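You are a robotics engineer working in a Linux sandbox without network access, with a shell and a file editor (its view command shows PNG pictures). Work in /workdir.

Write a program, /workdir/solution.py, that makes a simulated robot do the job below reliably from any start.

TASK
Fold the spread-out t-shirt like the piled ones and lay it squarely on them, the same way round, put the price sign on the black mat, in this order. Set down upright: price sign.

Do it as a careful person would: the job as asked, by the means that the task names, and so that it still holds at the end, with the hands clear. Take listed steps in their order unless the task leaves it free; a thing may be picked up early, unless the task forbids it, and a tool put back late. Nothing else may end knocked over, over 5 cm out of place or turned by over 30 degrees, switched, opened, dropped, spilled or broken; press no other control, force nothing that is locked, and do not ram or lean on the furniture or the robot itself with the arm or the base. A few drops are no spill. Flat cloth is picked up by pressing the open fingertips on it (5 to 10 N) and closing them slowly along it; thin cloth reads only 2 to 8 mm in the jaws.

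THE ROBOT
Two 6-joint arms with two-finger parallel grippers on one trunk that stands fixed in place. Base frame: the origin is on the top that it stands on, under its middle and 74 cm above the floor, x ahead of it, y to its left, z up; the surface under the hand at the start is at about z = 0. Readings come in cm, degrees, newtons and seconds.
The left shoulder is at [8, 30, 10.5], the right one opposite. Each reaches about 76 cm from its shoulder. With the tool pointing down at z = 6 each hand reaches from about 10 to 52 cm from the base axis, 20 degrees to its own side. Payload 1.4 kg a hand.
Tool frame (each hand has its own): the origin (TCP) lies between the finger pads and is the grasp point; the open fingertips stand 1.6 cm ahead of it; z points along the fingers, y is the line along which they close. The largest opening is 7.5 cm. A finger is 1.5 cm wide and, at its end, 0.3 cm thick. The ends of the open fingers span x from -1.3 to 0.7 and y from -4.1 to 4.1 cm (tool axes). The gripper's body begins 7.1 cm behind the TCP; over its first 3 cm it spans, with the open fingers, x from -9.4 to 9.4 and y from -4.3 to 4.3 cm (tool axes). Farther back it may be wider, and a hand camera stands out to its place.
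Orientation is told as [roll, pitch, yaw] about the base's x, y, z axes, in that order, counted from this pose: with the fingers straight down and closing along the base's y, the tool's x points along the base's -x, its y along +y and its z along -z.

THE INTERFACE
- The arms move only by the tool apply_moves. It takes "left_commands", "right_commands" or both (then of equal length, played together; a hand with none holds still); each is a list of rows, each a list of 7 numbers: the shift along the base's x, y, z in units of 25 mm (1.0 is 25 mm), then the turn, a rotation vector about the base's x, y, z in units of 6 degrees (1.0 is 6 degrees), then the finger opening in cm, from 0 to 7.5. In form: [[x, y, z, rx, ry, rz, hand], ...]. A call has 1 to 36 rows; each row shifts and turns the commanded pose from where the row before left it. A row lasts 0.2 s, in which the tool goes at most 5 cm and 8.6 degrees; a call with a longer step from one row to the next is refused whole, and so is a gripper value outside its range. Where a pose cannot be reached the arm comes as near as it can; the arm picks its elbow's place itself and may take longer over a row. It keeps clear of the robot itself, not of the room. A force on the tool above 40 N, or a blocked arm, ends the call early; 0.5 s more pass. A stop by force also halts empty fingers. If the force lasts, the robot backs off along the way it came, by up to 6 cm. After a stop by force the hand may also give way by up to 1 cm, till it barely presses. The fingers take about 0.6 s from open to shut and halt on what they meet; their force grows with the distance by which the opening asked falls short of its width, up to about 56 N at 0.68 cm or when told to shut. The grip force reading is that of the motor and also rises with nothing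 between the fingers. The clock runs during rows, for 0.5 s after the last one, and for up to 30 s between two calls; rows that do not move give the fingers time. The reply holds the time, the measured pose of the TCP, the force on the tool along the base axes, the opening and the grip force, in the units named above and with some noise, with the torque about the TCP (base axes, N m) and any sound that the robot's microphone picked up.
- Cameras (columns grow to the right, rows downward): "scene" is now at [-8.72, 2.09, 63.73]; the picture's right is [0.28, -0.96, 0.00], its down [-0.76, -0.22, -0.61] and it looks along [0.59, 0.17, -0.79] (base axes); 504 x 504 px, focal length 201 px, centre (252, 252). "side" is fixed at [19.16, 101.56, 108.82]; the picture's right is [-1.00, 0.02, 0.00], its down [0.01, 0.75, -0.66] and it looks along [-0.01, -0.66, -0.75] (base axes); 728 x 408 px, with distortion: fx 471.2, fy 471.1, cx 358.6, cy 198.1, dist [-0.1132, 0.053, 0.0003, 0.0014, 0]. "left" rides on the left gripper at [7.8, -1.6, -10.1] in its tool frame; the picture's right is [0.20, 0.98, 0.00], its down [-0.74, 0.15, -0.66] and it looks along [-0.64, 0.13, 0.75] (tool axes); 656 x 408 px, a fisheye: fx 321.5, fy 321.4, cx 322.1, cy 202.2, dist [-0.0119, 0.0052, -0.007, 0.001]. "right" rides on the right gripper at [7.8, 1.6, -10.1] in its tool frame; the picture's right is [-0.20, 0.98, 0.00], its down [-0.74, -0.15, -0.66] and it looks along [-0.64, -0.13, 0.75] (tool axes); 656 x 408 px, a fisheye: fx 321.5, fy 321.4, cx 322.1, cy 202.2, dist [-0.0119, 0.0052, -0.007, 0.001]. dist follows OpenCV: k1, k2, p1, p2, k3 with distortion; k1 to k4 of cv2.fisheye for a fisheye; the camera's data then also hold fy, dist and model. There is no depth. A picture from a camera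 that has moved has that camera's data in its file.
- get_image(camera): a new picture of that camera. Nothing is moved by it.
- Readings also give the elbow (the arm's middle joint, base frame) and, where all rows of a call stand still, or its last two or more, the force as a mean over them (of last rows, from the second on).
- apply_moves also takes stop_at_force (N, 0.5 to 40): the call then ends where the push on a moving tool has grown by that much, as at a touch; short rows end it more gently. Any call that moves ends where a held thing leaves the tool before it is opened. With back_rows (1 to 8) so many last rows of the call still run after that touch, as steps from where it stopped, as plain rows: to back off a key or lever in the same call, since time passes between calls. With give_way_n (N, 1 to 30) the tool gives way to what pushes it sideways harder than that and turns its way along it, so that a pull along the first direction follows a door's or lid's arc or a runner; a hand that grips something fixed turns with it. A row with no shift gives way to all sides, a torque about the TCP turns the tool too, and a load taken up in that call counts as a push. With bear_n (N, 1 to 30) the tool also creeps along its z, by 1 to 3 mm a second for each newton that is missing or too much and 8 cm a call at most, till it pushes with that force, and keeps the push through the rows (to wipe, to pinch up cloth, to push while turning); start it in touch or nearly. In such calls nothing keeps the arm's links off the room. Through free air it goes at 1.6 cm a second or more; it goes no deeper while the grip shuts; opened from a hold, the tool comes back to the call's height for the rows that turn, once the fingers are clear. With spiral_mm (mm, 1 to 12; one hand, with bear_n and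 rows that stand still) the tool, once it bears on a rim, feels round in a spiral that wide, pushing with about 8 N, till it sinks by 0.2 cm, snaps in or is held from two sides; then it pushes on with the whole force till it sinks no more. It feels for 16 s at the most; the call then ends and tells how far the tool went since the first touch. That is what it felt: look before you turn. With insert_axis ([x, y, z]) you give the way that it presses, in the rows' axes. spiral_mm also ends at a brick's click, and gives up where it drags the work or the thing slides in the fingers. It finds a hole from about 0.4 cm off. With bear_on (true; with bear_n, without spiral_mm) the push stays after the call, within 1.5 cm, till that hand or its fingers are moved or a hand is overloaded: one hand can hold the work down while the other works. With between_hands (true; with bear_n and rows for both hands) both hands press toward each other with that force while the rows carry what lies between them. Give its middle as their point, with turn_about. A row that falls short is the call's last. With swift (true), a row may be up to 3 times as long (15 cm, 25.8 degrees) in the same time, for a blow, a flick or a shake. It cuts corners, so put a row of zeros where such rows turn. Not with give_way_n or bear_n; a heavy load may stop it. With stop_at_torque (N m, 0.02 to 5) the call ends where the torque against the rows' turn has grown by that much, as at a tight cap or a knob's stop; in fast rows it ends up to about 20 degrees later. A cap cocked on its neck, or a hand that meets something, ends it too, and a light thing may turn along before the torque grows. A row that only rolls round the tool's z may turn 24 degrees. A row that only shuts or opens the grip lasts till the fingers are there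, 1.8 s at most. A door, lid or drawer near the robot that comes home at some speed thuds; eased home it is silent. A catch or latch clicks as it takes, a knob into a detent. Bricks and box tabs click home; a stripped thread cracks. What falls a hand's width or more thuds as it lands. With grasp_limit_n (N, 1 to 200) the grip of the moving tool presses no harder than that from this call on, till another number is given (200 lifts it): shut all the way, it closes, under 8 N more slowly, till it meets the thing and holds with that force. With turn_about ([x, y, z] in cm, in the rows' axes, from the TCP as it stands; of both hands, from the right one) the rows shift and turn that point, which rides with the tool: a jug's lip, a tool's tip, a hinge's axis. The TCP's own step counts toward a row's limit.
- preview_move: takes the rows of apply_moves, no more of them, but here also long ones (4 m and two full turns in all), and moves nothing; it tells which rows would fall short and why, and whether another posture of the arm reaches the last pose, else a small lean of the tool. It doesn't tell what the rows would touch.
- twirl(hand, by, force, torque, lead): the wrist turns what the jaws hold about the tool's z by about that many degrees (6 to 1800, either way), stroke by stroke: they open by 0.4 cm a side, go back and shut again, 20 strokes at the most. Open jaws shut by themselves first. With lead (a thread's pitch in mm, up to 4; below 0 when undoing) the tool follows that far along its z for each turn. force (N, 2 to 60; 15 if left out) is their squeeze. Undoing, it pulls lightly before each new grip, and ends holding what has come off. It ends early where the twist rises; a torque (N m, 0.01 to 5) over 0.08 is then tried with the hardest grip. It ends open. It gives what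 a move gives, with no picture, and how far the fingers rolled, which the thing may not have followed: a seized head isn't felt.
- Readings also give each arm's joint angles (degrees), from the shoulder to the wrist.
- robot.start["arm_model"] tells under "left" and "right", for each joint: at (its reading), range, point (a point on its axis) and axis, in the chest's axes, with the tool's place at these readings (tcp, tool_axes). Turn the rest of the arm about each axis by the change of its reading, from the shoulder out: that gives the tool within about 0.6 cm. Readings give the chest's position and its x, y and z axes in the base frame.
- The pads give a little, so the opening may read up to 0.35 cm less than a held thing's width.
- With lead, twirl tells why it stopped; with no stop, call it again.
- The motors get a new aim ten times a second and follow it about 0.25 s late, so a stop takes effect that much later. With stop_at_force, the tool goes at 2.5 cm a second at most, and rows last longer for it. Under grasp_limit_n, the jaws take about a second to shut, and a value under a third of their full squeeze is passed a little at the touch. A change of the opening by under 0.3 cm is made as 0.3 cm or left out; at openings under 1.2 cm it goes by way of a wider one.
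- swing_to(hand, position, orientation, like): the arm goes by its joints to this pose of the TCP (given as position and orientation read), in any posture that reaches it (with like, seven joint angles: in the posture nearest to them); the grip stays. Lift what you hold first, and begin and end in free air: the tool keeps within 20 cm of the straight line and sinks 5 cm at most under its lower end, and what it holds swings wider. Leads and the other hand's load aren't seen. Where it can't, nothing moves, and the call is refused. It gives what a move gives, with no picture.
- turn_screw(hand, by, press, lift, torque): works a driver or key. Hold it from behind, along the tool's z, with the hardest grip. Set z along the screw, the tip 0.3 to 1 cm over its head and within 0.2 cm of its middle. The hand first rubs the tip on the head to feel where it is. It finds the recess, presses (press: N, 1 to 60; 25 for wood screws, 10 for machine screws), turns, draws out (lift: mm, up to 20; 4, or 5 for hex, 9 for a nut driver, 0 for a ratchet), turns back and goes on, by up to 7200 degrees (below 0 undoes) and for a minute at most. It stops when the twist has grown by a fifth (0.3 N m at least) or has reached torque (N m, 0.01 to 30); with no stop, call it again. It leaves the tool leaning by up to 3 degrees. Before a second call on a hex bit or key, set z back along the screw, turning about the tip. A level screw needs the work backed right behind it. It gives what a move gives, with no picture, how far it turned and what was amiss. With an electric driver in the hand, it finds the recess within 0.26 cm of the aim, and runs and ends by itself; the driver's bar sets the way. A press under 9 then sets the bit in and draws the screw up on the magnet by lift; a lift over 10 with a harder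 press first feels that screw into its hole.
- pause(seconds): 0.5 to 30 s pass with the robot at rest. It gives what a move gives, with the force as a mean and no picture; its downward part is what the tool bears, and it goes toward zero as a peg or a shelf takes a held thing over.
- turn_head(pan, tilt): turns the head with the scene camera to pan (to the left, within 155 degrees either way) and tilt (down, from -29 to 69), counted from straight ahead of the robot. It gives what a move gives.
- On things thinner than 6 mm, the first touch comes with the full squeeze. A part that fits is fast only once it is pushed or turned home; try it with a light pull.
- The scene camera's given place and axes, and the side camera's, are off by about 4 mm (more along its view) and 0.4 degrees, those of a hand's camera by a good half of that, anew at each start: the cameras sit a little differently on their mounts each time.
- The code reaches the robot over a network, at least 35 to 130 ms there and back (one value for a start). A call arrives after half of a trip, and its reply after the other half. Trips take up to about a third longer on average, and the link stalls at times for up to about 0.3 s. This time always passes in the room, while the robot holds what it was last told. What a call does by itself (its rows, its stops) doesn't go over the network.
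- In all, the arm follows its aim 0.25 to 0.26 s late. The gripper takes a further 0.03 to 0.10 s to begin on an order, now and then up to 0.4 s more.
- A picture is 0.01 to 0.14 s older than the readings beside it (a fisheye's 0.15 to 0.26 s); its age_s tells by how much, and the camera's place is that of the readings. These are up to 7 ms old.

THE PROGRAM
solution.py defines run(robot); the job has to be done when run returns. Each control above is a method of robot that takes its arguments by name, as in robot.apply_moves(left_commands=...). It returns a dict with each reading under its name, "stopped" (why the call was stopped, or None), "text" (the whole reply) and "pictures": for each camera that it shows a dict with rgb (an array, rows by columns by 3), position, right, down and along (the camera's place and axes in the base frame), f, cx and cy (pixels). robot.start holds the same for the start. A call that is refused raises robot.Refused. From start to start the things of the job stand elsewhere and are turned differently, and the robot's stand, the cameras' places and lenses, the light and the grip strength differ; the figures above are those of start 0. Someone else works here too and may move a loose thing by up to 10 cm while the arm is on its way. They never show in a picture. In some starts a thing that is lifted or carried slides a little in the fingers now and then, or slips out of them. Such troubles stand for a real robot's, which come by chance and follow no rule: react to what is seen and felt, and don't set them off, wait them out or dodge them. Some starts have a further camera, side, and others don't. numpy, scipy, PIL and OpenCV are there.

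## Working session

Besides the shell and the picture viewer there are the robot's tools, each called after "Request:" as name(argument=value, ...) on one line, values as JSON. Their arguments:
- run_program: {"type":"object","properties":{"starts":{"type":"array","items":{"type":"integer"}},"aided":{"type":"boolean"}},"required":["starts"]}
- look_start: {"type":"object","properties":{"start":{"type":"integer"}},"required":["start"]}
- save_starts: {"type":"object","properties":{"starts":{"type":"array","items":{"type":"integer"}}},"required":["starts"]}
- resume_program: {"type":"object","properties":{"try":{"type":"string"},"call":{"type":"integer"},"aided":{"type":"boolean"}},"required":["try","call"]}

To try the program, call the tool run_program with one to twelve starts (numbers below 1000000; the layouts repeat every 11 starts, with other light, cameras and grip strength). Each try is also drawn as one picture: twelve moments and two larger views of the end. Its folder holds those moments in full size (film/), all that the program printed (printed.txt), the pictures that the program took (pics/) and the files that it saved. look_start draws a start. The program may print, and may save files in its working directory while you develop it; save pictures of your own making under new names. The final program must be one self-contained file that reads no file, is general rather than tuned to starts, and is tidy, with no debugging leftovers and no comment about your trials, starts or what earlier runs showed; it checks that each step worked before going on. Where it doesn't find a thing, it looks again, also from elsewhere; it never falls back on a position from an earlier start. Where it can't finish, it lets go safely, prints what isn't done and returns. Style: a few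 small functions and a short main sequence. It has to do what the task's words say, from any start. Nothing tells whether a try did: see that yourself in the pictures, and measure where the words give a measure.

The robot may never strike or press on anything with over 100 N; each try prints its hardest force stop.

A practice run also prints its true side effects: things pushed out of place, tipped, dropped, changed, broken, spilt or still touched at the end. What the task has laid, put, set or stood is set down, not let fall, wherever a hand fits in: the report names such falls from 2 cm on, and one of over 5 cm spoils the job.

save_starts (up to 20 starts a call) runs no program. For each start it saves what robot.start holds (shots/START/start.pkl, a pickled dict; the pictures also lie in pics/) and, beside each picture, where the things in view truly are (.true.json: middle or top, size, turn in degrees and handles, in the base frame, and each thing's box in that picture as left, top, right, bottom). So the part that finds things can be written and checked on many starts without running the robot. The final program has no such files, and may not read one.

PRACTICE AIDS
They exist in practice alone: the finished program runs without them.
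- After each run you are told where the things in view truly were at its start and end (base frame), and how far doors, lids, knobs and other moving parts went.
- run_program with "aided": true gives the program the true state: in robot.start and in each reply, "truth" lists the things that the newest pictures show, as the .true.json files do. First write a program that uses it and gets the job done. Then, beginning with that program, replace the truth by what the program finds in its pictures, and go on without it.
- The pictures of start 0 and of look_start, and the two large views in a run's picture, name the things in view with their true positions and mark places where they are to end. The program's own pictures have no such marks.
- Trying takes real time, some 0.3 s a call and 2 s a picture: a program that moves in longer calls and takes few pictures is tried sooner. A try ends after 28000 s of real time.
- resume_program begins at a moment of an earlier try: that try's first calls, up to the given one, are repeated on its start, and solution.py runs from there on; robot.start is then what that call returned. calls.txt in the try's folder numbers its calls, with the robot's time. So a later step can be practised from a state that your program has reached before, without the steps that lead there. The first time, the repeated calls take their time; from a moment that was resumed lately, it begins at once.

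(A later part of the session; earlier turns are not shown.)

```bash
cd /workdir; cat vis.py c0.py c2.py c3.py
```

```text
CELL = .25
GRID = np.stack(np.meshgrid(np.arange(-8, 66, CELL), np.arange(-46, 72, CELL), [0.], indexing='ij'), -1)[:, :, 0]

def project(cam, points):
    x, y, z = np.moveaxis((points - cam['position']) @ np.array([cam['right'], cam['down'], cam['along']]).T, -1, 0)
    r = np.hypot(x, y) + 1e-9
    angle = np.arctan2(r, z)
    scale = (angle * np.polyval([*cam['dist'][::-1], 1], angle ** 2) if cam.get('model') == 'fisheye' else np.tan(angle)) / r
    pixels = np.stack([cam['cx'] + cam['f'] * x * scale, cam['cy'] + cam.get('fy', cam['f']) * y * scale], -1) - .5
    return np.where(angle[..., None] < 1.2, pixels, -1e3).astype('f4')

def top_view(cam, z):
    return cv2.remap(cam['rgb'].astype('f4'), project(cam, GRID + UP * z), None, cv2.INTER_LINEAR)

def redness(rgb):
    return (rgb[..., 0] - rgb[..., 1]) / (rgb[..., 0] + 8)

def disk(cm):
    return cv2.getStructuringElement(cv2.MORPH_ELLIPSE, (int(cm / CELL) | 1,) * 2)

def blobs(mask, cm=1.):
    count, labels = cv2.connectedComponents(cv2.morphologyEx(mask.astype('u1'), cv2.MORPH_OPEN, disk(cm)))
    return [labels == i for i in range(1, count)]

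def hull(mask):
    return cv2.fillConvexPoly(np.zeros(mask.shape, 'u1'), cv2.convexHull(cv2.findNonZero(mask.astype('u1'))), 1) > 0

def cloth_points(cam, z, near):
    rgb = top_view(cam, z)
    red = redness(rgb)
    wood = np.median(red[rgb[..., 1] > np.percentile(rgb[..., 1], 70)])
    table = hull(max(blobs((abs(red - wood) < .08) & (rgb[..., 1] > .7 * np.percentile(rgb[..., 1], 80)), 2), key=np.sum))
    parts = blobs((red > wood + .17) & (rgb[..., 0] > 45) & (rgb[..., 2] > .9 * rgb[..., 1]) & table, 1.5)
    core = max(parts, key=lambda m: np.exp(-(np.linalg.norm(GRID[m] - near, axis=1) / 15) ** 2).sum())
    return GRID[(cv2.dilate(core.astype('u1'), disk(2)) > 0) & (red > wood + .12) & table]

class Shape:
    def __init__(self, points, a):
        for _ in range(3):
            u, v = points @ way(a), points @ way(a + 90)
            top, end = np.percentile(u, [.02, 99.5])
            rows = np.arange((top + end) / 2 + 1, end - 2)
            sides = np.array([np.percentile(v[abs(u - r) < .5], [0, 100]) for r in rows])
            a += np.degrees(np.arctan(np.polyfit(rows, sides.mean(1), 1)[0]))
        low, high = np.median(sides, 0)
        end = np.median([u[abs(v - c) < .5].max() for c in np.arange(low + 1, high - 1)])
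        self.a, self.u, self.v, self.width, self.length = a, way(a), way(a + 90), high - low, end - top
        self.centre = (top + end) / 2 * self.u + (low + high) / 2 * self.v

    def spot(self, u, v):
        return self.centre + u * self.u + v * self.v

    def __repr__(self):
        return f'<{self.centre[:2]} a={self.a:.1f} {self.length:.1f}x{self.width:.1f}>'
HOME = {'left': (np.array([28., 42, 12]), tool(30)), 'right': (np.array([34., -33, 12]), tool(20))}
SIDE = {'left': 1, 'right': -1}
FAKE = False
def show(b, *cams):
    b.snap(*cams)
    for t in b.truth or []:
        if 'folded' in t['name']: print('   ', t['centre'], t['yaw'], t['tilt'])
        elif 'shirt' in t['name']: print('   ', {k: t[k] for k in ('corners', 'top_z', 'own_corners', 'neck')})
def away(b):
    b.go({s: [HOME[s]] for s in HOME}, 4.9, 'away')
class Frame:
    def __init__(self, hem, a):
        self.hem, self.a, self.u, self.v = at(hem, 0), a, way(a), way(a + 90)
    def spot(self, s, v):
        return self.hem + s * self.u + v * self.v
def true_frame(b, fake):
    if FAKE: return Frame(*fake)
    t = [t for t in b.truth if t['name'] == 'red t-shirt'][0]
    hem = np.mean(t['own_corners'][:2], 0)
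    return Frame(hem, heading(np.array(t['neck']) - hem))
def pinch(b, spots, width, force, z=0., shift=None):
    spots = {s: (p, b.arms[s].lean(at(p, z + 3.5), t, True)) for s, (p, t) in spots.items()}
    b.go({s: [(at(p, z + 7), t, width), (at(p, z + 3.5), t)] for s, (p, t) in spots.items()}, 4.9, 'hover')
    b.go({s: [(at(p, z + .8), t)] for s, (p, t) in spots.items()}, 1.5, 'touch', fine=True)
    grips = [width] * 5 + list(np.arange(width - .5, 1.3, -.5)) + [0, 0, 0]
    b.snap(*spots)
    b.send({s: [[0, 0, -.001, 0, 0, 0, g] for g in grips] for s in spots}, bear_n=force)
    b.log('pinch', spots)
    b.snap(*spots)
def release(b, outs, width=2.5):
    b.go({s: [(p + UP * .1, t, width), (p + UP * .2, t), (p + out + UP * .5, t), (p + out + UP * 8, t)] for s, out in outs.items() for p, t in [b.aim[s]]}, 3., 'off')
def slide(b, spots, goals, z0=.5):
    b.go({s: [(at(p, 9), t, 6.), (at(p, z0), t)] for s, (p, t) in spots.items()}, 4.5, 'down')
    b.send({s: [[0] * 6 + [6.]] * 4 for s in spots}, bear_n=3)
    b.go({s: [(at(p, b.aim[s][0][2]), t)] for s, (p, t) in goals.items()}, 3., 'slide', bear_n=3)
    b.go({s: [(at(p, 8), t)] for s in spots for p, t in [b.aim[s]]}, 4., 'up')
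def look(b, a, fake, z=.3, near=(33, 8)):
    away(b)
    cam = b.snap('scene')['scene']
    sh = Shape(cloth_points(cam, z, at(near, 0)), a)
    if FAKE:
        sh.centre, sh.a, sh.length, sh.width = at(fake[0], 0), *fake[1:]; sh.u, sh.v = way(sh.a), way(sh.a + 90)
    print(sh); show(b)
    return sh
def shift(b, sh, C, A, grips, z0=.5, width=6., yaw=0):
    c, a = sh.centre, sh.a
    def spots(c, a, z):
        return {s: (at(c + du * way(a) + dv * way(a + 90), z), tool(a + yaw)) for s, (du, dv) in grips.items()}
    b.go({s: [(at(p, 9), t, width), (at(p, z0), t)] for s, (p, t) in spots(c, a, 0).items()}, 4.5, 'down')
    b.send({s: [[0] * 6 + [width]] * 4 for s in grips}, bear_n=3)
    z = {s: b.aim[s][0][2] for s in grips}
    b.go({s: [spots(c + (C - c) * k, a + (A - a) * k, z[s])[s] for k in np.linspace(0, 1, 9)[1:]] for s in grips}, 4., 'spin', bear_n=3)
    b.go({s: [(at(p, 9), t)] for s in grips for p, t in [b.aim[s]]}, 4., 'up')
def drape(b, sh, side, flap, drag, P):
    inward = -side * sh.v; w = side * (sh.width / 2 - flap)
    spots = {'right': (sh.spot(3.8 - sh.length / 2, w - side * P['taper']), tool(sh.a)), 'left': (sh.spot(sh.length / 2 - 3, w), tool(sh.a))}
    pinch(b, spots, P['width'], 6)
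    def keys(s, path):
        p = spots[s][0] + sh.u * P['taut'] * SIDE[s]
        return [(at(p + inward * d, h), tool(sh.a, roll, heading(inward))) for d, h, roll in path]
    H = P['H']; far = side < 0
    b.go({s: keys(s, [(2, 4, 0), (H - 4, H, -8 if far else 22)]) for s in spots}, 3., 'lift')
    roll = 0 if far else 15
    b.go({s: keys(s, [(H - 7, H - 6.5, 0 if far else 20), (6 - drag, 4.5, roll), (P['width'] / 2 - 1 - drag, 1.5, roll)]) for s in spots}, 2., 'lay')
    release(b, {s: -inward * 1.5 for s in spots})
def pair(c, a, w, z=0):
    return {s: (at(c + k * w * way(a + 90), z), tool(a - 90 * k, 25 + 7 * k, a - 90 * k)) for s, k in SIDE.items()}
def carry(keys, w):
    return {s: [pair(c, a, w, z)[s] for c, a, z in keys] for s in SIDE}
def half(b, sh, P):
    w = sh.width / 2 - P['inset']; a = sh.a; c = sh.spot(P['bias'], 0); h, back = P['h'], P['back']
    pinch(b, pair(c, a, w + .6), P['hw'], P['hf'])
    w = np.linalg.norm((b.pose('left')[0] - b.pose('right')[0])[:2]) / 2
    def path(*keys): return carry([(c + d * sh.u, a, z) for d, z in keys], w + .6)
    b.go(path((-1, 4.5), (-back, h)), 3., 'lift')
    b.snap('scene', 'left')
    run = 23 - .62 * h + P['more']
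    b.go(path((run * .4 - back, h - 1), (run * .8 - back, h / 2 + 1.5), (run - back, 3.)), P['speed'], 'lay')
    b.snap('left', 'right')
    release(b, {s: sh.u * 1.5 for s in SIDE})
def true_pile(b, fake):
    if FAKE: return at(fake[0], 0), fake[1]
    t = max([t for t in b.truth if 'folded' in t['name']], key=lambda t: t['centre'][2])
    return at(t['centre'], 0), t['yaw'] % 180 - 90
def push(b, c0, a0, c1, a1, side, tilts, s='left'):
    span = np.linalg.norm(c1 - c0); t0, t1 = -side * way(a0 + 90) * span, -side * way(a1 + 90) * span
    path = []
    for k in np.linspace(0, 1, 9):
        c = c0 + (3 * k * k - 2 * k ** 3) * (c1 - c0) + k * (1 - k) ** 2 * t0 - k * k * (1 - k) * t1
        d = (6 * k - 6 * k * k) * (c1 - c0) + (1 - k) * (1 - 3 * k) * t0 - k * (2 - 3 * k) * t1
        a = heading(d); p = at(c - way(a) * (10.2 - 1.2 * k), 0)
        if k == 0: path.append((p - way(a) * 2.5, a))
        path.append((p, a))
    path = [(p, b.arms[s].lean(at(p, 2), tool(a + (180 if s == 'left' and side > 0 else 0), tilts, a), True)) for p, a in path]
    print([(t.apply(UP)[:2] * 57).round() for p, t in path])
    p, t = path[0]
    b.go({s: [(at(b.aim[s][0], 13), b.aim[s][1], 7.5), (at(p, 13), t), (at(p, 3), t), (at(p, 1), t)]}, 4.9, 'over')
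    b.send({s: [[0, 0, -.001, 0, 0, 0, 7.5]] * 5}, bear_n=2)
    z = b.aim[s][0][2] + .7
    b.log('down', [s])
    b.go({s: [(at(p, z), t) for p, t in path[1:]]}, 1.8, 'push', bear_n=2)
    b.snap(s)
    p, t = b.aim[s]; p = p + side * way(a1 + 90) * 4
    b.go({s: [(at(p, 2), t), (at(p, 13), t)]}, 4, 'off')
def stack(b, sh, C, A, P):
    w = sh.width / 2 - 2.2; c = sh.spot(sh.length / 2 - P['grab'], 0)
    pinch(b, pair(c, sh.a, w), 4.5, 6, z=1.5)
    E = C + way(A) * (sh.length / 2 - P['grab'])
    b.go(carry([(c, sh.a, P['sz']), (c + (E - c) * .4, A, P['sz'])], w + .3), 2., 'drag')
    b.snap('left', 'right')
    b.go(carry([(c + (E - c) * .7, A, 8), (E, A, 6.5)], w + .3), 2., 'drag')
    b.snap('left', 'right')
    release(b, {s: way(A) * 1.5 for s in SIDE})
def run(robot):
    b = Bot(robot)
    key = [201, 230, 250, 244, 246, 213, 209, 220, 227, 208, 223, 238].index(round(robot.start['pictures']['scene']['f']))
    P = dict(width=4.5, taut=.4, drag=1.5, H=17.5, taper=.4, inset=2.4, hw=4.5, hf=6, bias=1.5, h=11, back=5, speed=3., grab=2.5, more=0, sz=8.5)
    P.update([{}, dict(h=9, back=4), dict(h=13, back=6), dict(hw=6.5), dict(h=9, back=4, hw=6.5, sz=11), dict(h=13, back=6, hw=6.5, sz=11),
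              dict(h=7.5, back=3, hw=6.5), dict(hf=9, sz=11), dict(h=15, back=7, hw=5.5), dict(hw=5.5, more=4, speed=4.9), dict(hw=5.5, bias=3, hf=4), dict(hw=5.5, h=13, back=6, bias=3, sz=13)][key])
    print(P)
    away(b); show(b, 'scene')
    f = true_frame(b, ((58, 13), 184))
    sh = look(b, f.a % 360 - 180, ((35, 11), 5, 44.8, 33.3))
    sh.centre, sh.a = f.spot(22.4, 0), f.a % 360 - 180
    A, C = 61., np.array([32, 7.5, 0])
    shift(b, sh, C, A, {'left': (12, 10), 'right': (-14, -11)})
    sh = look(b, A, (C, 58, 44.5, 33.3))
    flap = (sh.width - 18.6) / 2
    drape(b, sh, -1, flap, 2.5, P)
    sh = look(b, sh.a, (C + (-1.5, 1, 0), 58, 44.5, 26.3))
    drape(b, sh, 1, flap, P['drag'], P)
    sh = look(b, sh.a, (C + (1, -1, 0), 58, 44.5, 19), 1.)
    if key % 2:
        shift(b, sh, np.array([29., 3.5, 0]), 52, {'left': (14, 0), 'right': (-14, 0)}, 1.5, 7.5)
        sh = look(b, sh.a, ((29.5, 4, 0), 53, 44.5, 19), 1.)
    half(b, sh, P)
    sh = look(b, sh.a, (C + (1, -1, 0), 58, 23, 19), 1.5)
    C = np.array([17.5, 10.5, 0])
    shift(b, sh, C, -3, {'left': (2, 0)}, 2.5, 7.5)
    b.go({'left': [(at([22, 55], 14), tool(60))]}, 4.9, 'aside'); show(b, 'scene')
    c0, a0 = true_pile(b, ((44, 52.3), 0))
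    sh = Shape(cloth_points(b.snap('scene')['scene'], 1.5, C), 0) if not FAKE else sh
    if FAKE: sh.centre, sh.a, sh.u, sh.v = C, 0, way(0), way(90)
    print(sh); sh.width = min(sh.width, 19.5)
    push(b, c0 - [.6, 0, 0], a0, np.array([45.5, sh.centre[1] + 1, 0]), 0, 1, 0)
    away(b); show(b, 'scene')
    c1, a1 = true_pile(b, ((44, 13), 0))
    stack(b, sh, c1, a1, P)
    away(b); show(b, 'scene')
    b.go({'left': [(at([40, 26], 14), tool(-90, 25, -90))]}, 4.9, 'view'); b.snap('left')
def run(robot):
    b = Bot(robot)
    P = dict(grab=2.5)
    C = np.array([18., 10.5, 0])
    if FAKE: b.go({'left': [(at([22, 55], 14), tool(60))]}, 4.9, 'aside')
    show(b, 'scene')
    c0, a0 = true_pile(b, ((44, 52.3), 0))
    sh = Shape(cloth_points(b.snap('scene')['scene'], 1.5, C), 0)
    if FAKE: sh.centre, sh.a, sh.u, sh.v, sh.length, sh.width = C, 0, way(0), way(90), 24, 20
    sh.width = 19; print(sh)
    push(b, c0 - [.6, 0, 0], a0, np.array([45, 11., 0]), 0, 1, 0)
    away(b); show(b, 'scene')
    c1, a1 = true_pile(b, ((44, 13), 0))
    stack(b, sh, c1, a1, P)
    away(b); show(b, 'scene')
    c1, a1 = true_pile(b, ((44, 13), 0))
    push(b, c1, a1, c1 + (c0 - c1) * .33, a0, -1, 25, 'right')
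    away(b); show(b, 'scene')
    c1, a1 = true_pile(b, ((44, 25), 0))
    push(b, c1, a1, c0, a0, -1, 25)
    b.go({'left': [(at([36, 52], 22), tool(0), 7.5)]}, 4.9, 'view'); b.snap('left')
    b.go({'left': [(at([14, 58], 14), tool(70))]}, 4.9, 'aside')
    show(b, 'scene', 'side')
```

View /workdir/start0/pics/000_scene.png

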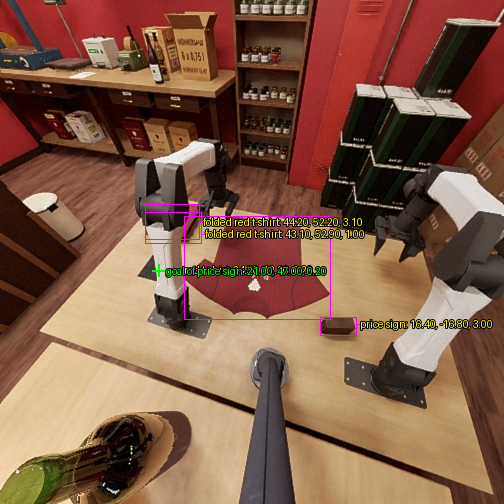

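View /workdir/start0/pics/000_side.png

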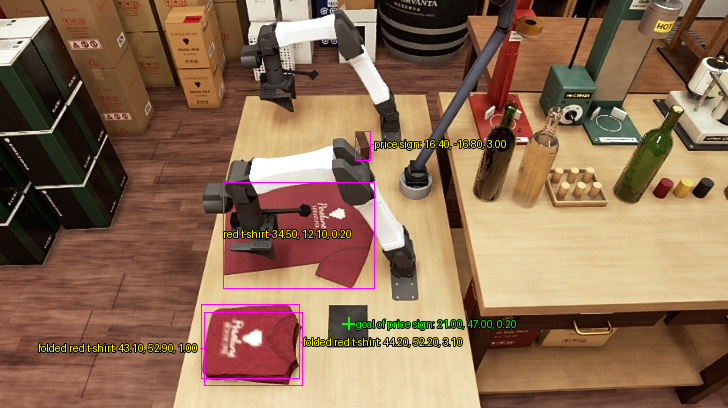

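```bash
cd /workdir; cat kin.py fake.py chk.py; ls runs | sed 's/_start.*//' | uniq -c | tr '\n' ' '; for f in e1 e2 e3 e4 e5; do echo "=== $f"; head -c 1500 $f.py; done
```

```text
import numpy as np
from scipy.spatial.transform import Rotation as Rot
from scipy.optimize import least_squares
from tools import start
M=start(0)['arm_model']
DOWN=np.diag([-1.,1,-1])
def fk(side,q,links=False):
    m=M[side]; R=np.eye(3); t=np.zeros(3); pts=[]
    for i in range(7):
        pts.append(R@np.array(m['point'][i])+t+[0,0,10.5])
        a=np.array(m['axis'][i],float)
        if not a.any(): continue
        Ri=Rot.from_rotvec(a/np.linalg.norm(a)*np.radians(q[i]-m['at'][i])).as_matrix(); p=np.array(m['point'][i])
        t=t+R@(p-Ri@p); R=R@Ri
    P=R@np.array(m['tcp'])+t+[0,0,10.5]; A=R@np.array(m['tool_axes']).T
    return (P,A,pts) if links else (P,A)
def ori(r,p,y): return Rot.from_euler('xyz',[r,p,y],degrees=True).as_matrix()@DOWN
def ik(side,P,A,q0=None):
    m=M[side]; idx=[0,1,3,4,5,6]; rg=np.array(m['range'])[idx]
    def f(v):
        q=np.zeros(7); q[idx]=v; p,a=fk(side,q)
        return np.r_[p-P,Rot.from_matrix(a@A.T).as_rotvec()*20]
    if q0 is None:
        q0=np.array(m['at']); b=np.degrees(np.arctan2(P[1]-m['point'][0][1],P[0]-6)); q0[0]=-b if side=='left' else b
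    r=least_squares(f,np.clip(np.array(q0)[idx],rg[:,0]+.1,rg[:,1]-.1),bounds=(rg[:,0],rg[:,1]))
    q=np.zeros(7); q[idx]=r.x
    return q,np.linalg.norm(r.fun)
def capsules(side,q):
    P,A,p=fk(side,q,True)
    rad=p[1]-p[0]; rad[2]=0; rad/=np.linalg.norm(rad); lat=np.array([-rad[1],rad[0],0])
    f=p[4]-p[3]; f/=np.linalg.norm(f); n=np.cross(f,lat)
    top=p[3]+n*5.8+f*1.5
    d5=p[5]-p[6]; w=p[5]-p[4]
    ax5=Rot.from_rotvec(-lat*np.radians(25.2)).apply(w)/np.linalg.norm(w)*0+np.cross(A[:,2],lat)*0
    # joint 5 axis lies in the arm's plane
    e=w/np.linalg.norm(w); ax5=Rot.from_rotvec(-lat*np.radians(62.0)).apply(e)
    x,y,z=A.T
    return dict(upper=(p[1],p[3],4.),elbow=(p[3],top,4.),fore=(top,p[4],3.8),wrist=(p[4],p[5]-ax5*4,3.8),motor=(p[5]-ax5*4,p[5]+ax5*4,3.5),
        hand=(p[5]-ax5*4,P-z*9,3.3),body=(P-z*8.6-x*6,P-z*8.6-x*1.5,3.5),cam=(P-z*11,P-z*10.1+x*7.8,1.8),fing=(P-z*6,P,2.))
def segd(a,b,c,d):
    t=np.linspace(0,1,12)[:,None]; A=a+(b-a)*t; B=c+(d-c)*t
    return np.linalg.norm(A[:,None]-B[None],axis=2).min()
def clearance(ql,qr):
    L,R=capsules('left',ql),capsules('right',qr)
    return min((round(segd(a[0],a[1],b[0],b[1])-a[2]-b[2],1),i,j) for i,a in L.items() for j,b in R.items())
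def ikt(side,tip,R):
    A=R.as_matrix(); return ik(side,np.array(tip)-A[:,2]*1.6,A)
def check(l,r,tag=''):
    ql,el=ikt('left',*l); qr,er=ikt('right',*r)
    print(tag,'err %.1f %.1f'%(el,er),'clear',clearance(ql,qr),ql[[0,1,3,4,5,6]].round(),qr[[0,1,3,4,5,6]].round())
    return ql,qr
import numpy as np, json, glob
from kin import *
import kin
from tools import start
def selfclear(side,q):
    C=capsules(side,q); y=30 if side=='left' else -30
    obs=dict(base=(np.array([6,y,0.]),np.array([6,y,10.]),5.),upper=C['upper'],mastfoot=(np.array([0,0,0.]),np.array([0,0,6.]),5.5),mast=(np.array([0,0,8.]),np.array([-12,0,45.]),2.5))
    return min((round(segd(C[i][0],C[i][1],b[0],b[1])-C[i][2]-b[2],1),i,j) for i in ('body','cam','fing','hand','motor') for j,b in obs.items())
def lowest(side,q):
    P,A=fk(side,q); x,y,z=A.T
    pts=[P-z*7.1+a*x*9.4+b*y*4.3 for a in(-1,1) for b in(-1,1)]+[P-z*10+x*10+b*y*2 for b in (-1,1)]
    return min(p[2] for p in pts)
class Fake:
    class Refused(Exception): pass
    def __init__(s,i,verbose=True):
        s.start=start(i); s.now=dict(s.start); s.t=0; s.verbose=verbose; s.worst=[]
        T={}
        for f in glob.glob(f'/workdir/shots/{i}/pics/*.true.json'):
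            for t in json.load(open(f))['things']: T[t['name']+str(t.get('centre'))]=t
        s.start['truth']=list(T.values())
        s.P={k:np.array(s.start[k+'_position'],float) for k in('left','right')}; s.A={k:ori(*s.start[k+'_orientation']) for k in s.P}
        s.q={k:np.array(s.start[k+'_joint angles']) for k in s.P}
    def apply_moves(s,left_commands=None,right_commands=None,**o):
        cm={k:v for k,v in(('left',left_commands),('right',right_commands)) if v}
        n=len(next(iter(cm.values()))); assert n<=36 and all(len(v)==n for v in cm.values())
        err=(0,);cl=(99,);sc=(99,);lo=99
        for i in range(n):
            for k,v in cm.items():
                r=np.array(v[i]); assert np.linalg.norm(r[:3])<=2.001*(3 if o.get('swift') else 1) and np.linalg.norm(r[3:6])*6<=24.01 and 0<=r[6]<=7.5,r
                s.P[k]=s.P[k]+r[:3]*2.5; s.A[k]=Rot.from_rotvec(np.radians(r[3:6]*6)).as_matrix()@s.A[k]
                if r[:6].any():
                    s.q[k],e=ik(k,s.P[k],s.A[k],s.q[k]); err=max(err,(round(e,1),k,i)); sc=min(sc,selfclear(k,s.q[k])+(k,i)); lo=min(lo,lowest(k,s.q[k]))
                s.now[k+'_opening']=max(r[6],.3); s.now[k+'_grasp_force']=50 if r[6]<.1 else 0
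            cl=min(cl,clearance(s.q['left'],s.q['right'])+(i,))
        s.t+=n*.2+.6
        bad=err[0]>.25 or cl[0]<4 or sc[0]<3.5 or lo<1.5
        if s.verbose or bad: print('   ','!!!' if bad else 'ok ',n,'rows err',*err,'| arms',*cl,'| self',*sc,'| low %.1f'%lo)
        for k in s.P:
            s.now[k+'_position']=list(s.P[k]); s.now[k+'_orientation']=list(Rot.from_matrix(s.A[k]@kin.DOWN).as_euler('xyz',degrees=True)); s.now[k+'_joint angles']=list(s.q[k])
        s.now['time_s']=s.t; s.now['text']=''
        return dict(s.now)
    def get_image(s,camera): return {'pictures':{camera:s.start['pictures'][camera]},'truth':s.start['truth']}
    def turn_head(s,**k): return dict(s.now)
    def pause(s,**k): return dict(s.now)
import solution, fake, io, contextlib, sys
solution.FAKE=True
buf=io.StringIO()
try:
    with contextlib.redirect_stdout(buf): solution.run(fake.Fake(int(sys.argv[1]) if len(sys.argv)>1 else 3,True))
finally:
    L=buf.getvalue().splitlines()
    for i,l in enumerate(L):
        if '!!!' in l: print(l[:130],'<<',L[i+1][:90])
    print(L[-1][:100])
      1 002       2 003       3 004       8 005       1 006       8 007       1 008       1 009       1 010       1 011       1 012       1 013       1 014       4 015       8 016       1 017      12 018 === e1
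def run(robot):
    b = Bot(robot)
    sh = [t for t in robot.start['truth'] if t['name'] == 'red t-shirt'][0]
    oc = np.array(sh['own_corners']); neck = at(sh['neck'], 0); hem = at(oc[:2].mean(0), 0)
    a = heading(hem - neck); u, v = way(a), way(a + 90)
    W = 9.6
    pl, pr = neck + 2.5 * u - W * v, hem - 2.2 * u - W * v
    D = np.linalg.norm(pl - pr); mid = (pl + pr) / 2
    rr = np.hypot(pr[0] - 6, pr[1] + 30); tilt = max(0, (rr - 44) * 2.4)
    width = 3.0 if a < 5 else 2.4 if a < 7 else 4.
    print(pl, pr, a, tilt, width)
    b.go({'left': [(at(pl, 10), tool(a), width)]})
    b.pinch({'left': (pl, tool(a))}, width)
    b.snap('left')
    b.go({'left': [(at(pl + u + v, 3), tool(a, 25, a - 90))], 'right': [(at(pr, 8) - 4 * u, tool(a, tilt), width)]})
    b.pinch({'right': (pr, tool(a, tilt))}, width)
    b.snap('left', 'right', 'side')
    def bar(c, z, a, roll, tl=0, tr=0, d=D + .5):
        R = Rot.from_rotvec(way(a) * np.radians(roll))
        return (at(c, z) - way(a) * d / 2, R * tool(a, tl)), (at(c, z) + way(a) * d / 2, R * tool(a, tr))
    def play(keys, step, tag):
        P = [bar(*k) for k in keys]
        b.go({'left': [p[0] for p in P], 'right': [p[1] for p in P]}, step, tag)
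    b.go({'left': [(at(pl + 4 * v, 6), tool(a, 20, a - 90)), (bar(mid + 9 * v, 14, a - 20, 0)[0][0], tool(a - 20, 10, a - 90))],
          'right': [bar(mid + 4 * v, 6, a, 0, 0, tilt)[1], bar(mid + 9 * v, 14, a - 20, 5, 0, tilt)[1]]}, 2.5, 'lift')
    b.snap('left', 'right', 'side'=== e2
HOME = {'left': (np.array([30., 42, 12]), tool(30)), 'right': (np.array([34., -33, 12]), tool(20))}
def shirt(b, guess):
    sh = [t for t in b.truth if t['name'] == 'red t-shirt'][0]
    print({k: sh[k] for k in ('own_corners', 'neck', 'top_z', 'lies_open')})
    if FAKE and guess is not None: return guess
    oc = np.array(sh['own_corners']); oc[:, 2] = 0
    return at(sh['neck'], 0), oc[0], oc[1]
FAKE = False
def away(b):
    b.go({s: [HOME[s]] for s in HOME}, 4.9, 'away')
    b.snap('side', 'scene')
def drape(b, ps, ph, side, P, drag):
    """ps, ph: shoulder and hem points; side: +1 if the flap is on the +v side"""
    a = heading(ph - ps); u = way(a); inward = -side * way(a + 90)
    spots = {'right': (ps, tool(a)), 'left': (ph, tool(a))}
    b.go({s: [(at(p, 4), t, P['width'])] for s, (p, t) in spots.items()}, 4.9, 'hover')
    b.snap('left', 'right')
    b.pinch(spots, P['width'], P['force'], mode=P['mode'])
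    b.snap('left', 'right')
    def keys(s, path):
        p = spots[s][0] + u * P['taut'] * (1 if s == 'left' else -1)
        return [(at(p + inward * d, h), tool(a, roll, heading(inward))) for d, h, roll in path]
    H = P['H']; far = side < 0
    b.go({s: keys(s, [(2, 4, 0), (H - 2, H, -8 if far else 22)]) for s in spots}, 3., 'lift')
    b.snap('left', 'right', 'side', 'scene')
    roll = 0 if far else P['roll']
    b.go({s: keys(s, [(H - 5.5, H - 6.5, 0 if far else 20), (7 - drag, 4.5, roll), (1 - drag, 1.5, roll)]) for s in spots}, 2., 'lay')
    b.snap('le=== e3
HOME = {'left': (np.array([30., 42, 12]), tool(30)), 'right': (np.array([34., -33, 12]), tool(20))}
def red_strip(cam):
    xs, ys = np.meshgrid(np.arange(5, 60, .25), np.arange(-25, 38, .25), indexing='ij')
    P = np.stack([xs, ys, xs * 0 + 1], -1); d = P - cam['position']
    z = d @ cam['along']
    im = cv2.remap(cam['rgb'], (cam['cx'] - .5 + cam['f'] * (d @ cam['right']) / z).astype('f4'), (cam['cy'] - .5 + cam['f'] * (d @ cam['down']) / z).astype('f4'), cv2.INTER_LINEAR).astype(float)
    m = ((im[..., 1] < .5 * im[..., 0]) & (im[..., 0] > 50)).astype('u1')
    n, lab, st, _ = cv2.connectedComponentsWithStats(cv2.morphologyEx(m, cv2.MORPH_OPEN, np.ones((5, 5))))
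    pts = P[lab == 1 + np.argmax(st[1:, 4])][:, :2].astype('f4')
    c, size, a = cv2.minAreaRect(pts)
    if size[0] < size[1]: a += 90
    return at(c, 0), a % 180, max(size), min(size)
def run(robot):
    b = Bot(robot)
    cam = b.snap('scene')['scene']
    key = round(cam['f'])
    P = dict(width=7.5, force=7, H=24)
    P.update({244: {}, 209: dict(width=5.)}.get(key, {}))
    c, a, L, W = red_strip(cam) if not FAKE else (np.array([37.5, 8, 0]), 71, 45, 19)
    print(P, c, a, L, W)
    p = c + way(a) * .8; u = way(a); T = tool(a - 90); b.level = True
    b.go({'right': [(at(p, 5), T, P['width'])], 'left': [(at([36, 38], 12), tool(-60))]}, 4.9, 'hover')
    b.snap('right')
    b.pinch({'right': (p, T)}, P['width'], P['force'])
    b.snap('right', 'scene')
    b.go({'right': [(at(p - 2 * u, 13), T)]}, 3., 'l=== e4
HOME = {'left': (np.array([28., 42, 12]), tool(30)), 'right': (np.array([34., -33, 12]), tool(20))}
FAKE = False
def look(b, a, fake, z=.3):
    b.go({s: [HOME[s]] for s in HOME}, 4.9, 'away')
    cam = b.snap('scene')['scene']
    sh = Shape(cloth_points(cam, z, np.array([35, 8, 0])), a)
    if FAKE:
        sh.centre, sh.a, sh.length, sh.width = at(fake[0], 0), *fake[1:]; sh.u, sh.v = way(sh.a), way(sh.a + 90)
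    print(sh, [(t['neck'], t['top_z']) for t in b.truth or [] if t['name'] == 'red t-shirt'])
    return sh
def pinch(b, spots, width, force, **options):
    b.go({s: [(at(p, 7), t, width), (at(p, 3.5), t)] for s, (p, t) in spots.items()}, 4.9, 'hover')
    b.snap(*spots)
    b.go({s: [(at(p, .8), t)] for s, (p, t) in spots.items()}, 1.5, tag='touch')
    grips = [width] * 5 + list(np.arange(width - .6, .7, -.6)) + [0]
    b.send({s: [[0] * 6 + [g] for g in grips] for s in spots}, bear_n=force, **options)
    b.log('pinch')
    b.snap(*spots)
def release(b, sides, out):
    b.go({s: [(p + UP * .1, t, 2.5), (p + out + UP * 2, t), (p + out + UP * 7, t)] for s in sides for p, t in [b.pose(s)]}, 3., 'off')
def drape(b, sh, side, flap, drag, P):
    inward = -side * sh.v; w = side * (sh.width / 2 - flap)
    spots = {'right': (sh.spot(4.3 - sh.length / 2, w), tool(sh.a)), 'left': (sh.spot(sh.length / 2 - 2.5, w), tool(sh.a))}
    pinch(b, spots, P['width'], 6)
    def keys(s, path):
        p = spots[s][0] + sh.u * P['taut'] * (1 if s == 'left' else -1)
        return [(at=== e5
def run(robot):
    b = Bot(robot)
    P = dict(width=4.5, taut=.4, drag=1.5, inset=2.2, hw=4.5, hf=6, htaut=.3, fast=True, bias=1.2, h=17, back=5, end=16)
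    sh = look(b, 72, ((37.6, 5.3), 72.5, 43.2, 18.8), 1.)
    slide(b, sh, np.array([32., 9, 0]), 40, {'left': (14.5, 3), 'right': (-14, -3)}, 1.)
    sh = look(b, 42, ((32, 9), 42, 43.2, 18.8), 1.)
    half(b, sh, P)
    sh = look(b, 42, ((37.6, 5.3), 72.5, 43.2, 18.8), 1.5)
    b.snap('side')
```

```bash
cd /workdir; cat strip.py crops.py tools.py tmp/cor.py; ls runs/018_start5 runs/018_start5/pics | head -80; cat runs/018_start5/log.txt | cut -c1-220 | tail -42
```

```text
import sys,glob
from tools import *
run=sys.argv[1]; specs=eval(sys.argv[2]); S=float(sys.argv[3]) if len(sys.argv)>3 else 4
only=eval(sys.argv[4]) if len(sys.argv)>4 else None
ds=sorted(glob.glob(f'runs/{run}_start*'),key=lambda d:int(d.split('start')[1]))
ds=[d for d in ds if len(glob.glob(f'{d}/pics/*scene.png'))>3 and (only is None or int(d.split('start')[1]) in only)]
rows=[]
for i,cx,cy,z in specs:
    ims=[]
    for d in ds:
        ps=sorted(glob.glob(f'{d}/pics/*scene.png'))
        im=ortho(loadpic(ps[min(i,len(ps)-1)]),z=z,x=(cx-21,cx+21),y=(cy-21,cy+21),s=S,grid=False)
        cv2.putText(im,d.split('start')[1],(5,20),0,.6,(0,255,255),2); ims.append(im)
    rows.append(np.hstack(ims))
cv2.imwrite('tmp/z.png',np.vstack(rows))
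import sys, glob, os
from tools import *
def crop(q, at=(36,12,2), rad=24, size=(480,340)):
    im=cv2.imread(q); cam=loadpic(q)
    if 'scene' in q or 'side' in q:
        u,v=project(cam,at); r=cam['f']*rad/np.linalg.norm(np.array(cam['position'])-at)
        im=cv2.getRectSubPix(im,(int(2*r*size[0]/size[1]*.8),int(1.6*r)),(float(u),float(v)))
    im=cv2.resize(im,size,interpolation=cv2.INTER_CUBIC); cv2.putText(im,q.split('/')[1][-6:]+' '+os.path.basename(q)[:-4],(4,14),0,.5,(0,255,255),1)
    return im
def grid(ims,cols=4,out='tmp/z.png'):
    while len(ims)%cols: ims.append(ims[0]*0)
    cv2.imwrite(out,np.vstack([np.hstack(ims[i:i+cols]) for i in range(0,len(ims),cols)]))
def pics(d): return sorted(glob.glob(glob.glob(f'runs/{d}')[0]+'/pics/*.png'))
if __name__=='__main__':
    p=pics(sys.argv[1]); at=eval(sys.argv[3]) if len(sys.argv)>3 else (36,12,2)
    grid([crop(p[int(i)],at) for i in sys.argv[2].split(',')],3)
import numpy as np, cv2, pickle, json
def project(cam, P):
    P=np.asarray(P,float)
    d=P-np.asarray(cam['position'],float)
    x=d@np.asarray(cam['right']); y=d@np.asarray(cam['down']); z=d@np.asarray(cam['along'])
    fy=cam.get('fy',cam['f'])
    if cam.get('model')=='fisheye':
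        r=np.hypot(x,y); t=np.arctan2(r,z); k=cam['dist']
        td=t*(1+k[0]*t**2+k[1]*t**4+k[2]*t**6+k[3]*t**8); s=td/np.maximum(r,1e-9)
        u,v=x*s,y*s; ok=t<1.25
    else:
        ok=z>1; z=np.maximum(z,1); u,v=x/z,y/z
        if 'dist' in cam:
            k1,k2,p1,p2,k3=cam['dist']; r2=u*u+v*v; g=1+k1*r2+k2*r2**2+k3*r2**3
            u,v=u*g+2*p1*u*v+p2*(r2+2*u*u), v*g+p1*(r2+2*v*v)+2*p2*u*v
    return np.stack([np.where(ok,cam['cx']+cam['f']*u,-1e4),np.where(ok,cam['cy']+fy*v,-1e4)],-1)
def ortho(cam,z=0.3,x=(-10,70),y=(-45,75),s=8,grid=True):
    xs=x[1]-(np.arange(int((x[1]-x[0])*s))+.5)/s; ys=y[1]-(np.arange(int((y[1]-y[0])*s))+.5)/s
    X,Y=np.meshgrid(xs,ys,indexing='ij')
    uv=project(cam,np.stack([X,Y,np.full_like(X,z)],-1)).astype(np.float32)-0.5
    im=cv2.remap(cam['rgb'],uv[...,0],uv[...,1],cv2.INTER_CUBIC)[:,:,::-1].copy()
    if grid:
        for gx in range(int(np.ceil(x[0]/10))*10,int(x[1]),10):
            for gy in range(int(np.ceil(y[0]/10))*10,int(y[1]),10):
                p=(int((y[1]-gy)*s),int((x[1]-gx)*s)); cv2.drawMarker(im,p,(255,255,0),cv2.MARKER_CROSS,7)
                if gx==int(np.ceil(x[0]/10))*10: cv2.putText(im,str(gy),(p[0]+3,p[1]-3),0,.4,(255,255,0))
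                if gy==int(np.ceil(y[0]/10))*10: cv2.putText(im,str(gx),(p[0]-22,p[1]-3),0,.4,(255,255,0))
    return im
def loadpic(path):
    cam=json.load(open(path[:-4]+'.json')); cam['rgb']=cv2.imread(path)[:,:,::-1].copy(); return cam
def start(i): return pickle.load(open(f'/workdir/shots/{i}/start.pkl','rb'))
import sys,re,glob,numpy as np
for f in sorted(glob.glob(f'runs/{sys.argv[1]}_start*/log.txt'),key=lambda d:int(d.split('start')[1].split('/')[0])):
    out=[]
    for l in open(f):
        if "'corners'" in l:
            t=eval(l); c=np.array(t['corners'])[:,:2]; n=np.array(t['neck'])[:2]
            i=np.argmin([np.linalg.norm((c[k]+c[(k+1)%4])/2-n) for k in range(4)]); c=np.roll(c,-i,0)
            s=f"sh{np.linalg.norm(c[0]-c[1]):.1f} end{np.linalg.norm(c[2]-c[3]):.1f} L{np.linalg.norm((c[2]+c[3])/2-n):.1f} z{t['top_z']}"
            if not out or out[-1]!=s: out.append(s)
    print(f.split('/')[1],' | '.join(out[int(sys.argv[2]):]))
runs/018_start5:
calls.txt
film
film.png
log.txt
pics
printed.txt
solution.py

runs/018_start5/pics:
000_left.json
000_left.png
000_right.json
000_right.png
000_scene.json
000_scene.png
000_side.json
000_side.png
002_scene.json
002_scene.png
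004_scene.json
004_scene.png
011_scene.json
011_scene.png
014_right.json
014_right.png
015_left.json
015_left.png
018_right.json
018_right.png
019_left.json
019_left.png
025_scene.json
025_scene.png
028_right.json
028_right.png
029_left.json
029_left.png
032_right.json
032_right.png
033_left.json
033_left.png
039_scene.json
039_scene.png
046_scene.json
046_scene.png
050_left.json
050_left.png
051_right.json
051_right.png
054_left.json
054_left.png
055_right.json
055_right.png
057_scene.json
057_scene.png
058_left.json
058_left.png
060_left.json
060_left.png
061_right.json
061_right.png
065_scene.json
065_scene.png
072_scene.json
072_scene.png
073_scene.json
073_scene.png
078_left.json
078_left.png
081_scene.json
081_scene.png
084_left.json
084_left.png
085_right.json
085_right.png
088_left.json
088_left.png
089_right.json
089_right.png
    {'corners': [[25.3, -16.3, 1.3], [50.8, 15.9, 0.2], [35.7, 26.6, 1.2], [11.0, -6.5, 1.7]], 'top_z': 2.7, 'own_corners': [[45.7, 18.9, 0.2], [40.7, 22.9, 0.2], [26.0, -7.0, 0.5], [23.2, -4.6, 0.1]], 'neck': [16.7, -11
    [44.2, 52.2, 3.1] 91.0 0
    [43.1, 52.9, 1.0] 89.0 0
hover 82s  |l [24.7 10.   3.6] e[-0.5  0.5  0.1] r[1 2 0] F[-1  1  2] g6.48 |r [36.6  0.5  4.7] e[-0.3 -0.6  1.2] r[-1 -1 -1] F[0 0 2] g6.45
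touch 84s  |l [25.6  8.9  1.2] e[ 0.5 -0.6  0.4] r[0 0 0] F[1 1 3] g6.48 |r [37.2  1.2  1. ] e[0.3 0.2 0.2] r[ 0 -1  0] F[-1  0  2] g6.45
pinch 95s  |l [27.4  7.1  0.3] F[-1  1  9] g0.63 |r [37.7  1.9  0.5] F[2 1 8] g0.63
lift 97s  |l [22.6  3.8 12. ] e[ 0.3 -0.3 -1. ] r[-2  0 -1] F[ 0  4 -3] g0.60 |r [32.8 -3.1 11.7] e[ 0.1  0.3 -1.3] r[ 0 -1  0] F[4 4 4] g0.42
lay 100s  |l [30.7 16.5  2.1] e[-0.4  0.3 -0.9] r[1 1 1] F[ 0 -2  3] g0.60 |r [40.9  7.7  1.9] e[-0.5 -1.1 -1.1] r[-2  1  0] F[-8 -8 -2] g0.42
off 102s  |l [32.7 17.2  9.7] e[ 0.8 -0.2 -1.3] r[ 0 -1  0] F[ 1  0 -3] g2.49 |r [42.3  9.5  9. ] e[-0.  -0.5 -2. ] r[-1  1  0] F[4 3 1] g2.52
away 106s  |l [28.2 41.7 10.7] e[ 0.2 -0.3 -1.3] r[ 0 -1 -1] F[-5 -3 -4] g2.49 |r [ 33.8 -33.   10.5] e[-0.2  0.  -1.5] r[1 0 1] F[-1  0  0] g2.52
<[30.2  5.1] a=51.2 24.9x18.9>
    {'corners': [[30.1, -7.7, 0.5], [43.7, 8.0, 2.1], [31.7, 18.7, 2.5], [15.9, 5.3, 1.5]], 'top_z': 4.3, 'own_corners': [[37.7, 6.9, 0.2], [32.3, 10.6, 0.1], [31.0, 0.8, 0.5], [28.3, 3.0, 0.1]], 'neck': [20.6, -1.0, 0.2
    [44.2, 52.2, 3.1] 91.0 0
    [43.1, 52.9, 1.0] 89.0 0
down 108s  |l [30.9  6.8  2.1] e[-0.6  0.1 -0.4] r[ 0  1 -1] F[ 0 -1  3] g7.50
spin 112s  |l [20.8  9.1  1.4] e[ 1.3 -1.3  0.7] r[-3 -3  1] F[ 4 -3  7] g7.50
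up 113s  |l [20.1 10.   8.7] e[ 0.6 -0.4 -0.3] r[-1 -1  1] F[ 1  0 -3] g7.50
aside 116s  |l [22.1 55.6 14.4] e[0.1 0.6 0.4] r[1 0 0] F[-2 -4 -4] g7.50
    {'corners': [[11.5, -1.2, 0.6], [31.9, 1.2, 0.4], [30.1, 17.7, 2.8], [9.1, 18.3, 0.5]], 'top_z': 3.9, 'own_corners': [[27.2, 4.8, 0.2], [25.2, 11.1, 0.1], [17.8, 4.8, 0.5], [17.2, 8.0, 0.1]], 'neck': [8.5, 10.2, 0.2]
    [44.2, 52.2, 3.1] 91.0 0
    [43.1, 52.9, 1.0] 89.0 0
<[19.3  9.1] a=11.1 25.0x20.0>
[array([-0., 16.]), array([-0., 10.]), array([0., 0.]), array([0., 0.]), array([0., 0.]), array([0., 0.]), array([0., 0.]), array([0., 0.]), array([0., 0.]), array([0., 0.])]
over 119s  |l [43.3 64.9  2.4] e[-0.1  0.   1.4] r[ 0 -1 -1] F[-6 -4  0] g7.50
down 121s  |l [43.5 65.1  1.2] F[-1  1  4] g7.50
push 128s  |l [45.6 20.   0.3] e[ 0.1  0.9 -0.6] r[ 1 -1  0] F[-7  3  0] g7.50
off 130s  |l [46.2 23.3 12.8] e[ 0.7  0.2 -0.2] r[1 0 1] F[-2  0 -2] g7.50
away 132s  |l [28.  42.  12.5] e[0.  0.  0.5] r[0 1 3] F[5 2 2] g7.50 |r [ 33.8 -33.   10.6] e[-0.2  0.  -1.4] r[1 0 0] F[-1  0  0] g2.52
    {'corners': [[11.5, -1.2, 0.6], [31.9, 1.2, 0.4], [30.1, 17.7, 2.8], [9.1, 18.3, 0.5]], 'top_z': 3.9, 'own_corners': [[27.2, 4.8, 0.2], [25.2, 11.1, 0.1], [17.8, 4.8, 0.5], [17.2, 8.0, 0.1]], 'neck': [8.5, 10.2, 0.2]
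    [46.0, 10.0, 3.1] 91.0 0
    [44.9, 10.2, 1.0] 91.0 0
hover 136s  |l [27.2 19.1  5.8] e[-0.5  0.7  0.8] r[1 2 1] F[0 1 1] g4.50 |r [30.3  2.8  4.6] e[-0.3 -0.8 -0.4] r[-1  0 -1] F[ 0 -1  1] g4.53
touch 137s  |l [28.2 18.2  2.6] e[ 0.5 -0.2  0.3] r[1 0 0] F[0 1 2] g4.50 |r [31.1  4.   2.5] e[0.5 0.4 0.2] r[ 0 -1 -1] F[ 0 -1  2] g4.53
pinch 151s  |l [28.  17.5  0.3] F[-1  2  9] g0.42 |r [31.   4.7  0.9] F[1 1 8] g0.33
drag 155s  |l [39.6 18.7 10.9] e[-0.1  0.2 -0.1] r[1 0 1] F[-7  0 -3] g0.42 |r [39.7  3.  10.5] e[-0.3  0.2 -0.5] r[ 1 -1  1] F[-9 -6 -4] g0.33
drag 158s  |l [55.1 18.1  7.1] e[-0.7  0.1  0.6] r[ 1  0 -1] F[-11   1  -3] g0.42 |r [54.7  2.5  6.1] e[-1.4  0.2 -0.4] r[0 1 0] F[-6 -3 -1] g0.33
off 160s  |l [57.2 18.3 14. ] e[-0.2  0.2 -0.5] r[ 0  1 -1] F[3 0 1] g2.52 |r [56.9  2.4 12.1] e[-0.7  0.  -2.4] r[-1  2  1] F[3 2 0] g2.52
away 163s  |l [28.8 42.3 12. ] e[ 0.8  0.3 -0. ] r[ 0 -1 -1] F[5 2 2] g2.52 |r [ 34.5 -32.7  10.7] e[ 0.5  0.3 -1.3] r[1 0 1] F[6 1 2] g2.52
    {'corners': [[56.4, 0.8, 5.6], [56.8, 17.7, 6.1], [36.7, 21.9, 4.7], [35.0, 2.4, 5.1]], 'top_z': 7.6, 'own_corners': [[37.8, 4.7, 4.6], [37.2, 12.7, 5.5], [41.7, 6.3, 5.5], [40.8, 10.1, 4.7]], 'neck': [34.7, 14.3, 3.
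    [46.4, 10.0, 3.1] 92.0 0
    [45.0, 10.2, 1.0] 91.0 0
view 167s  |l [39.8 26.7 14.1] e[-0.2  0.7  0.1] r[1 0 2] F[-7  0 -3] g2.52
```

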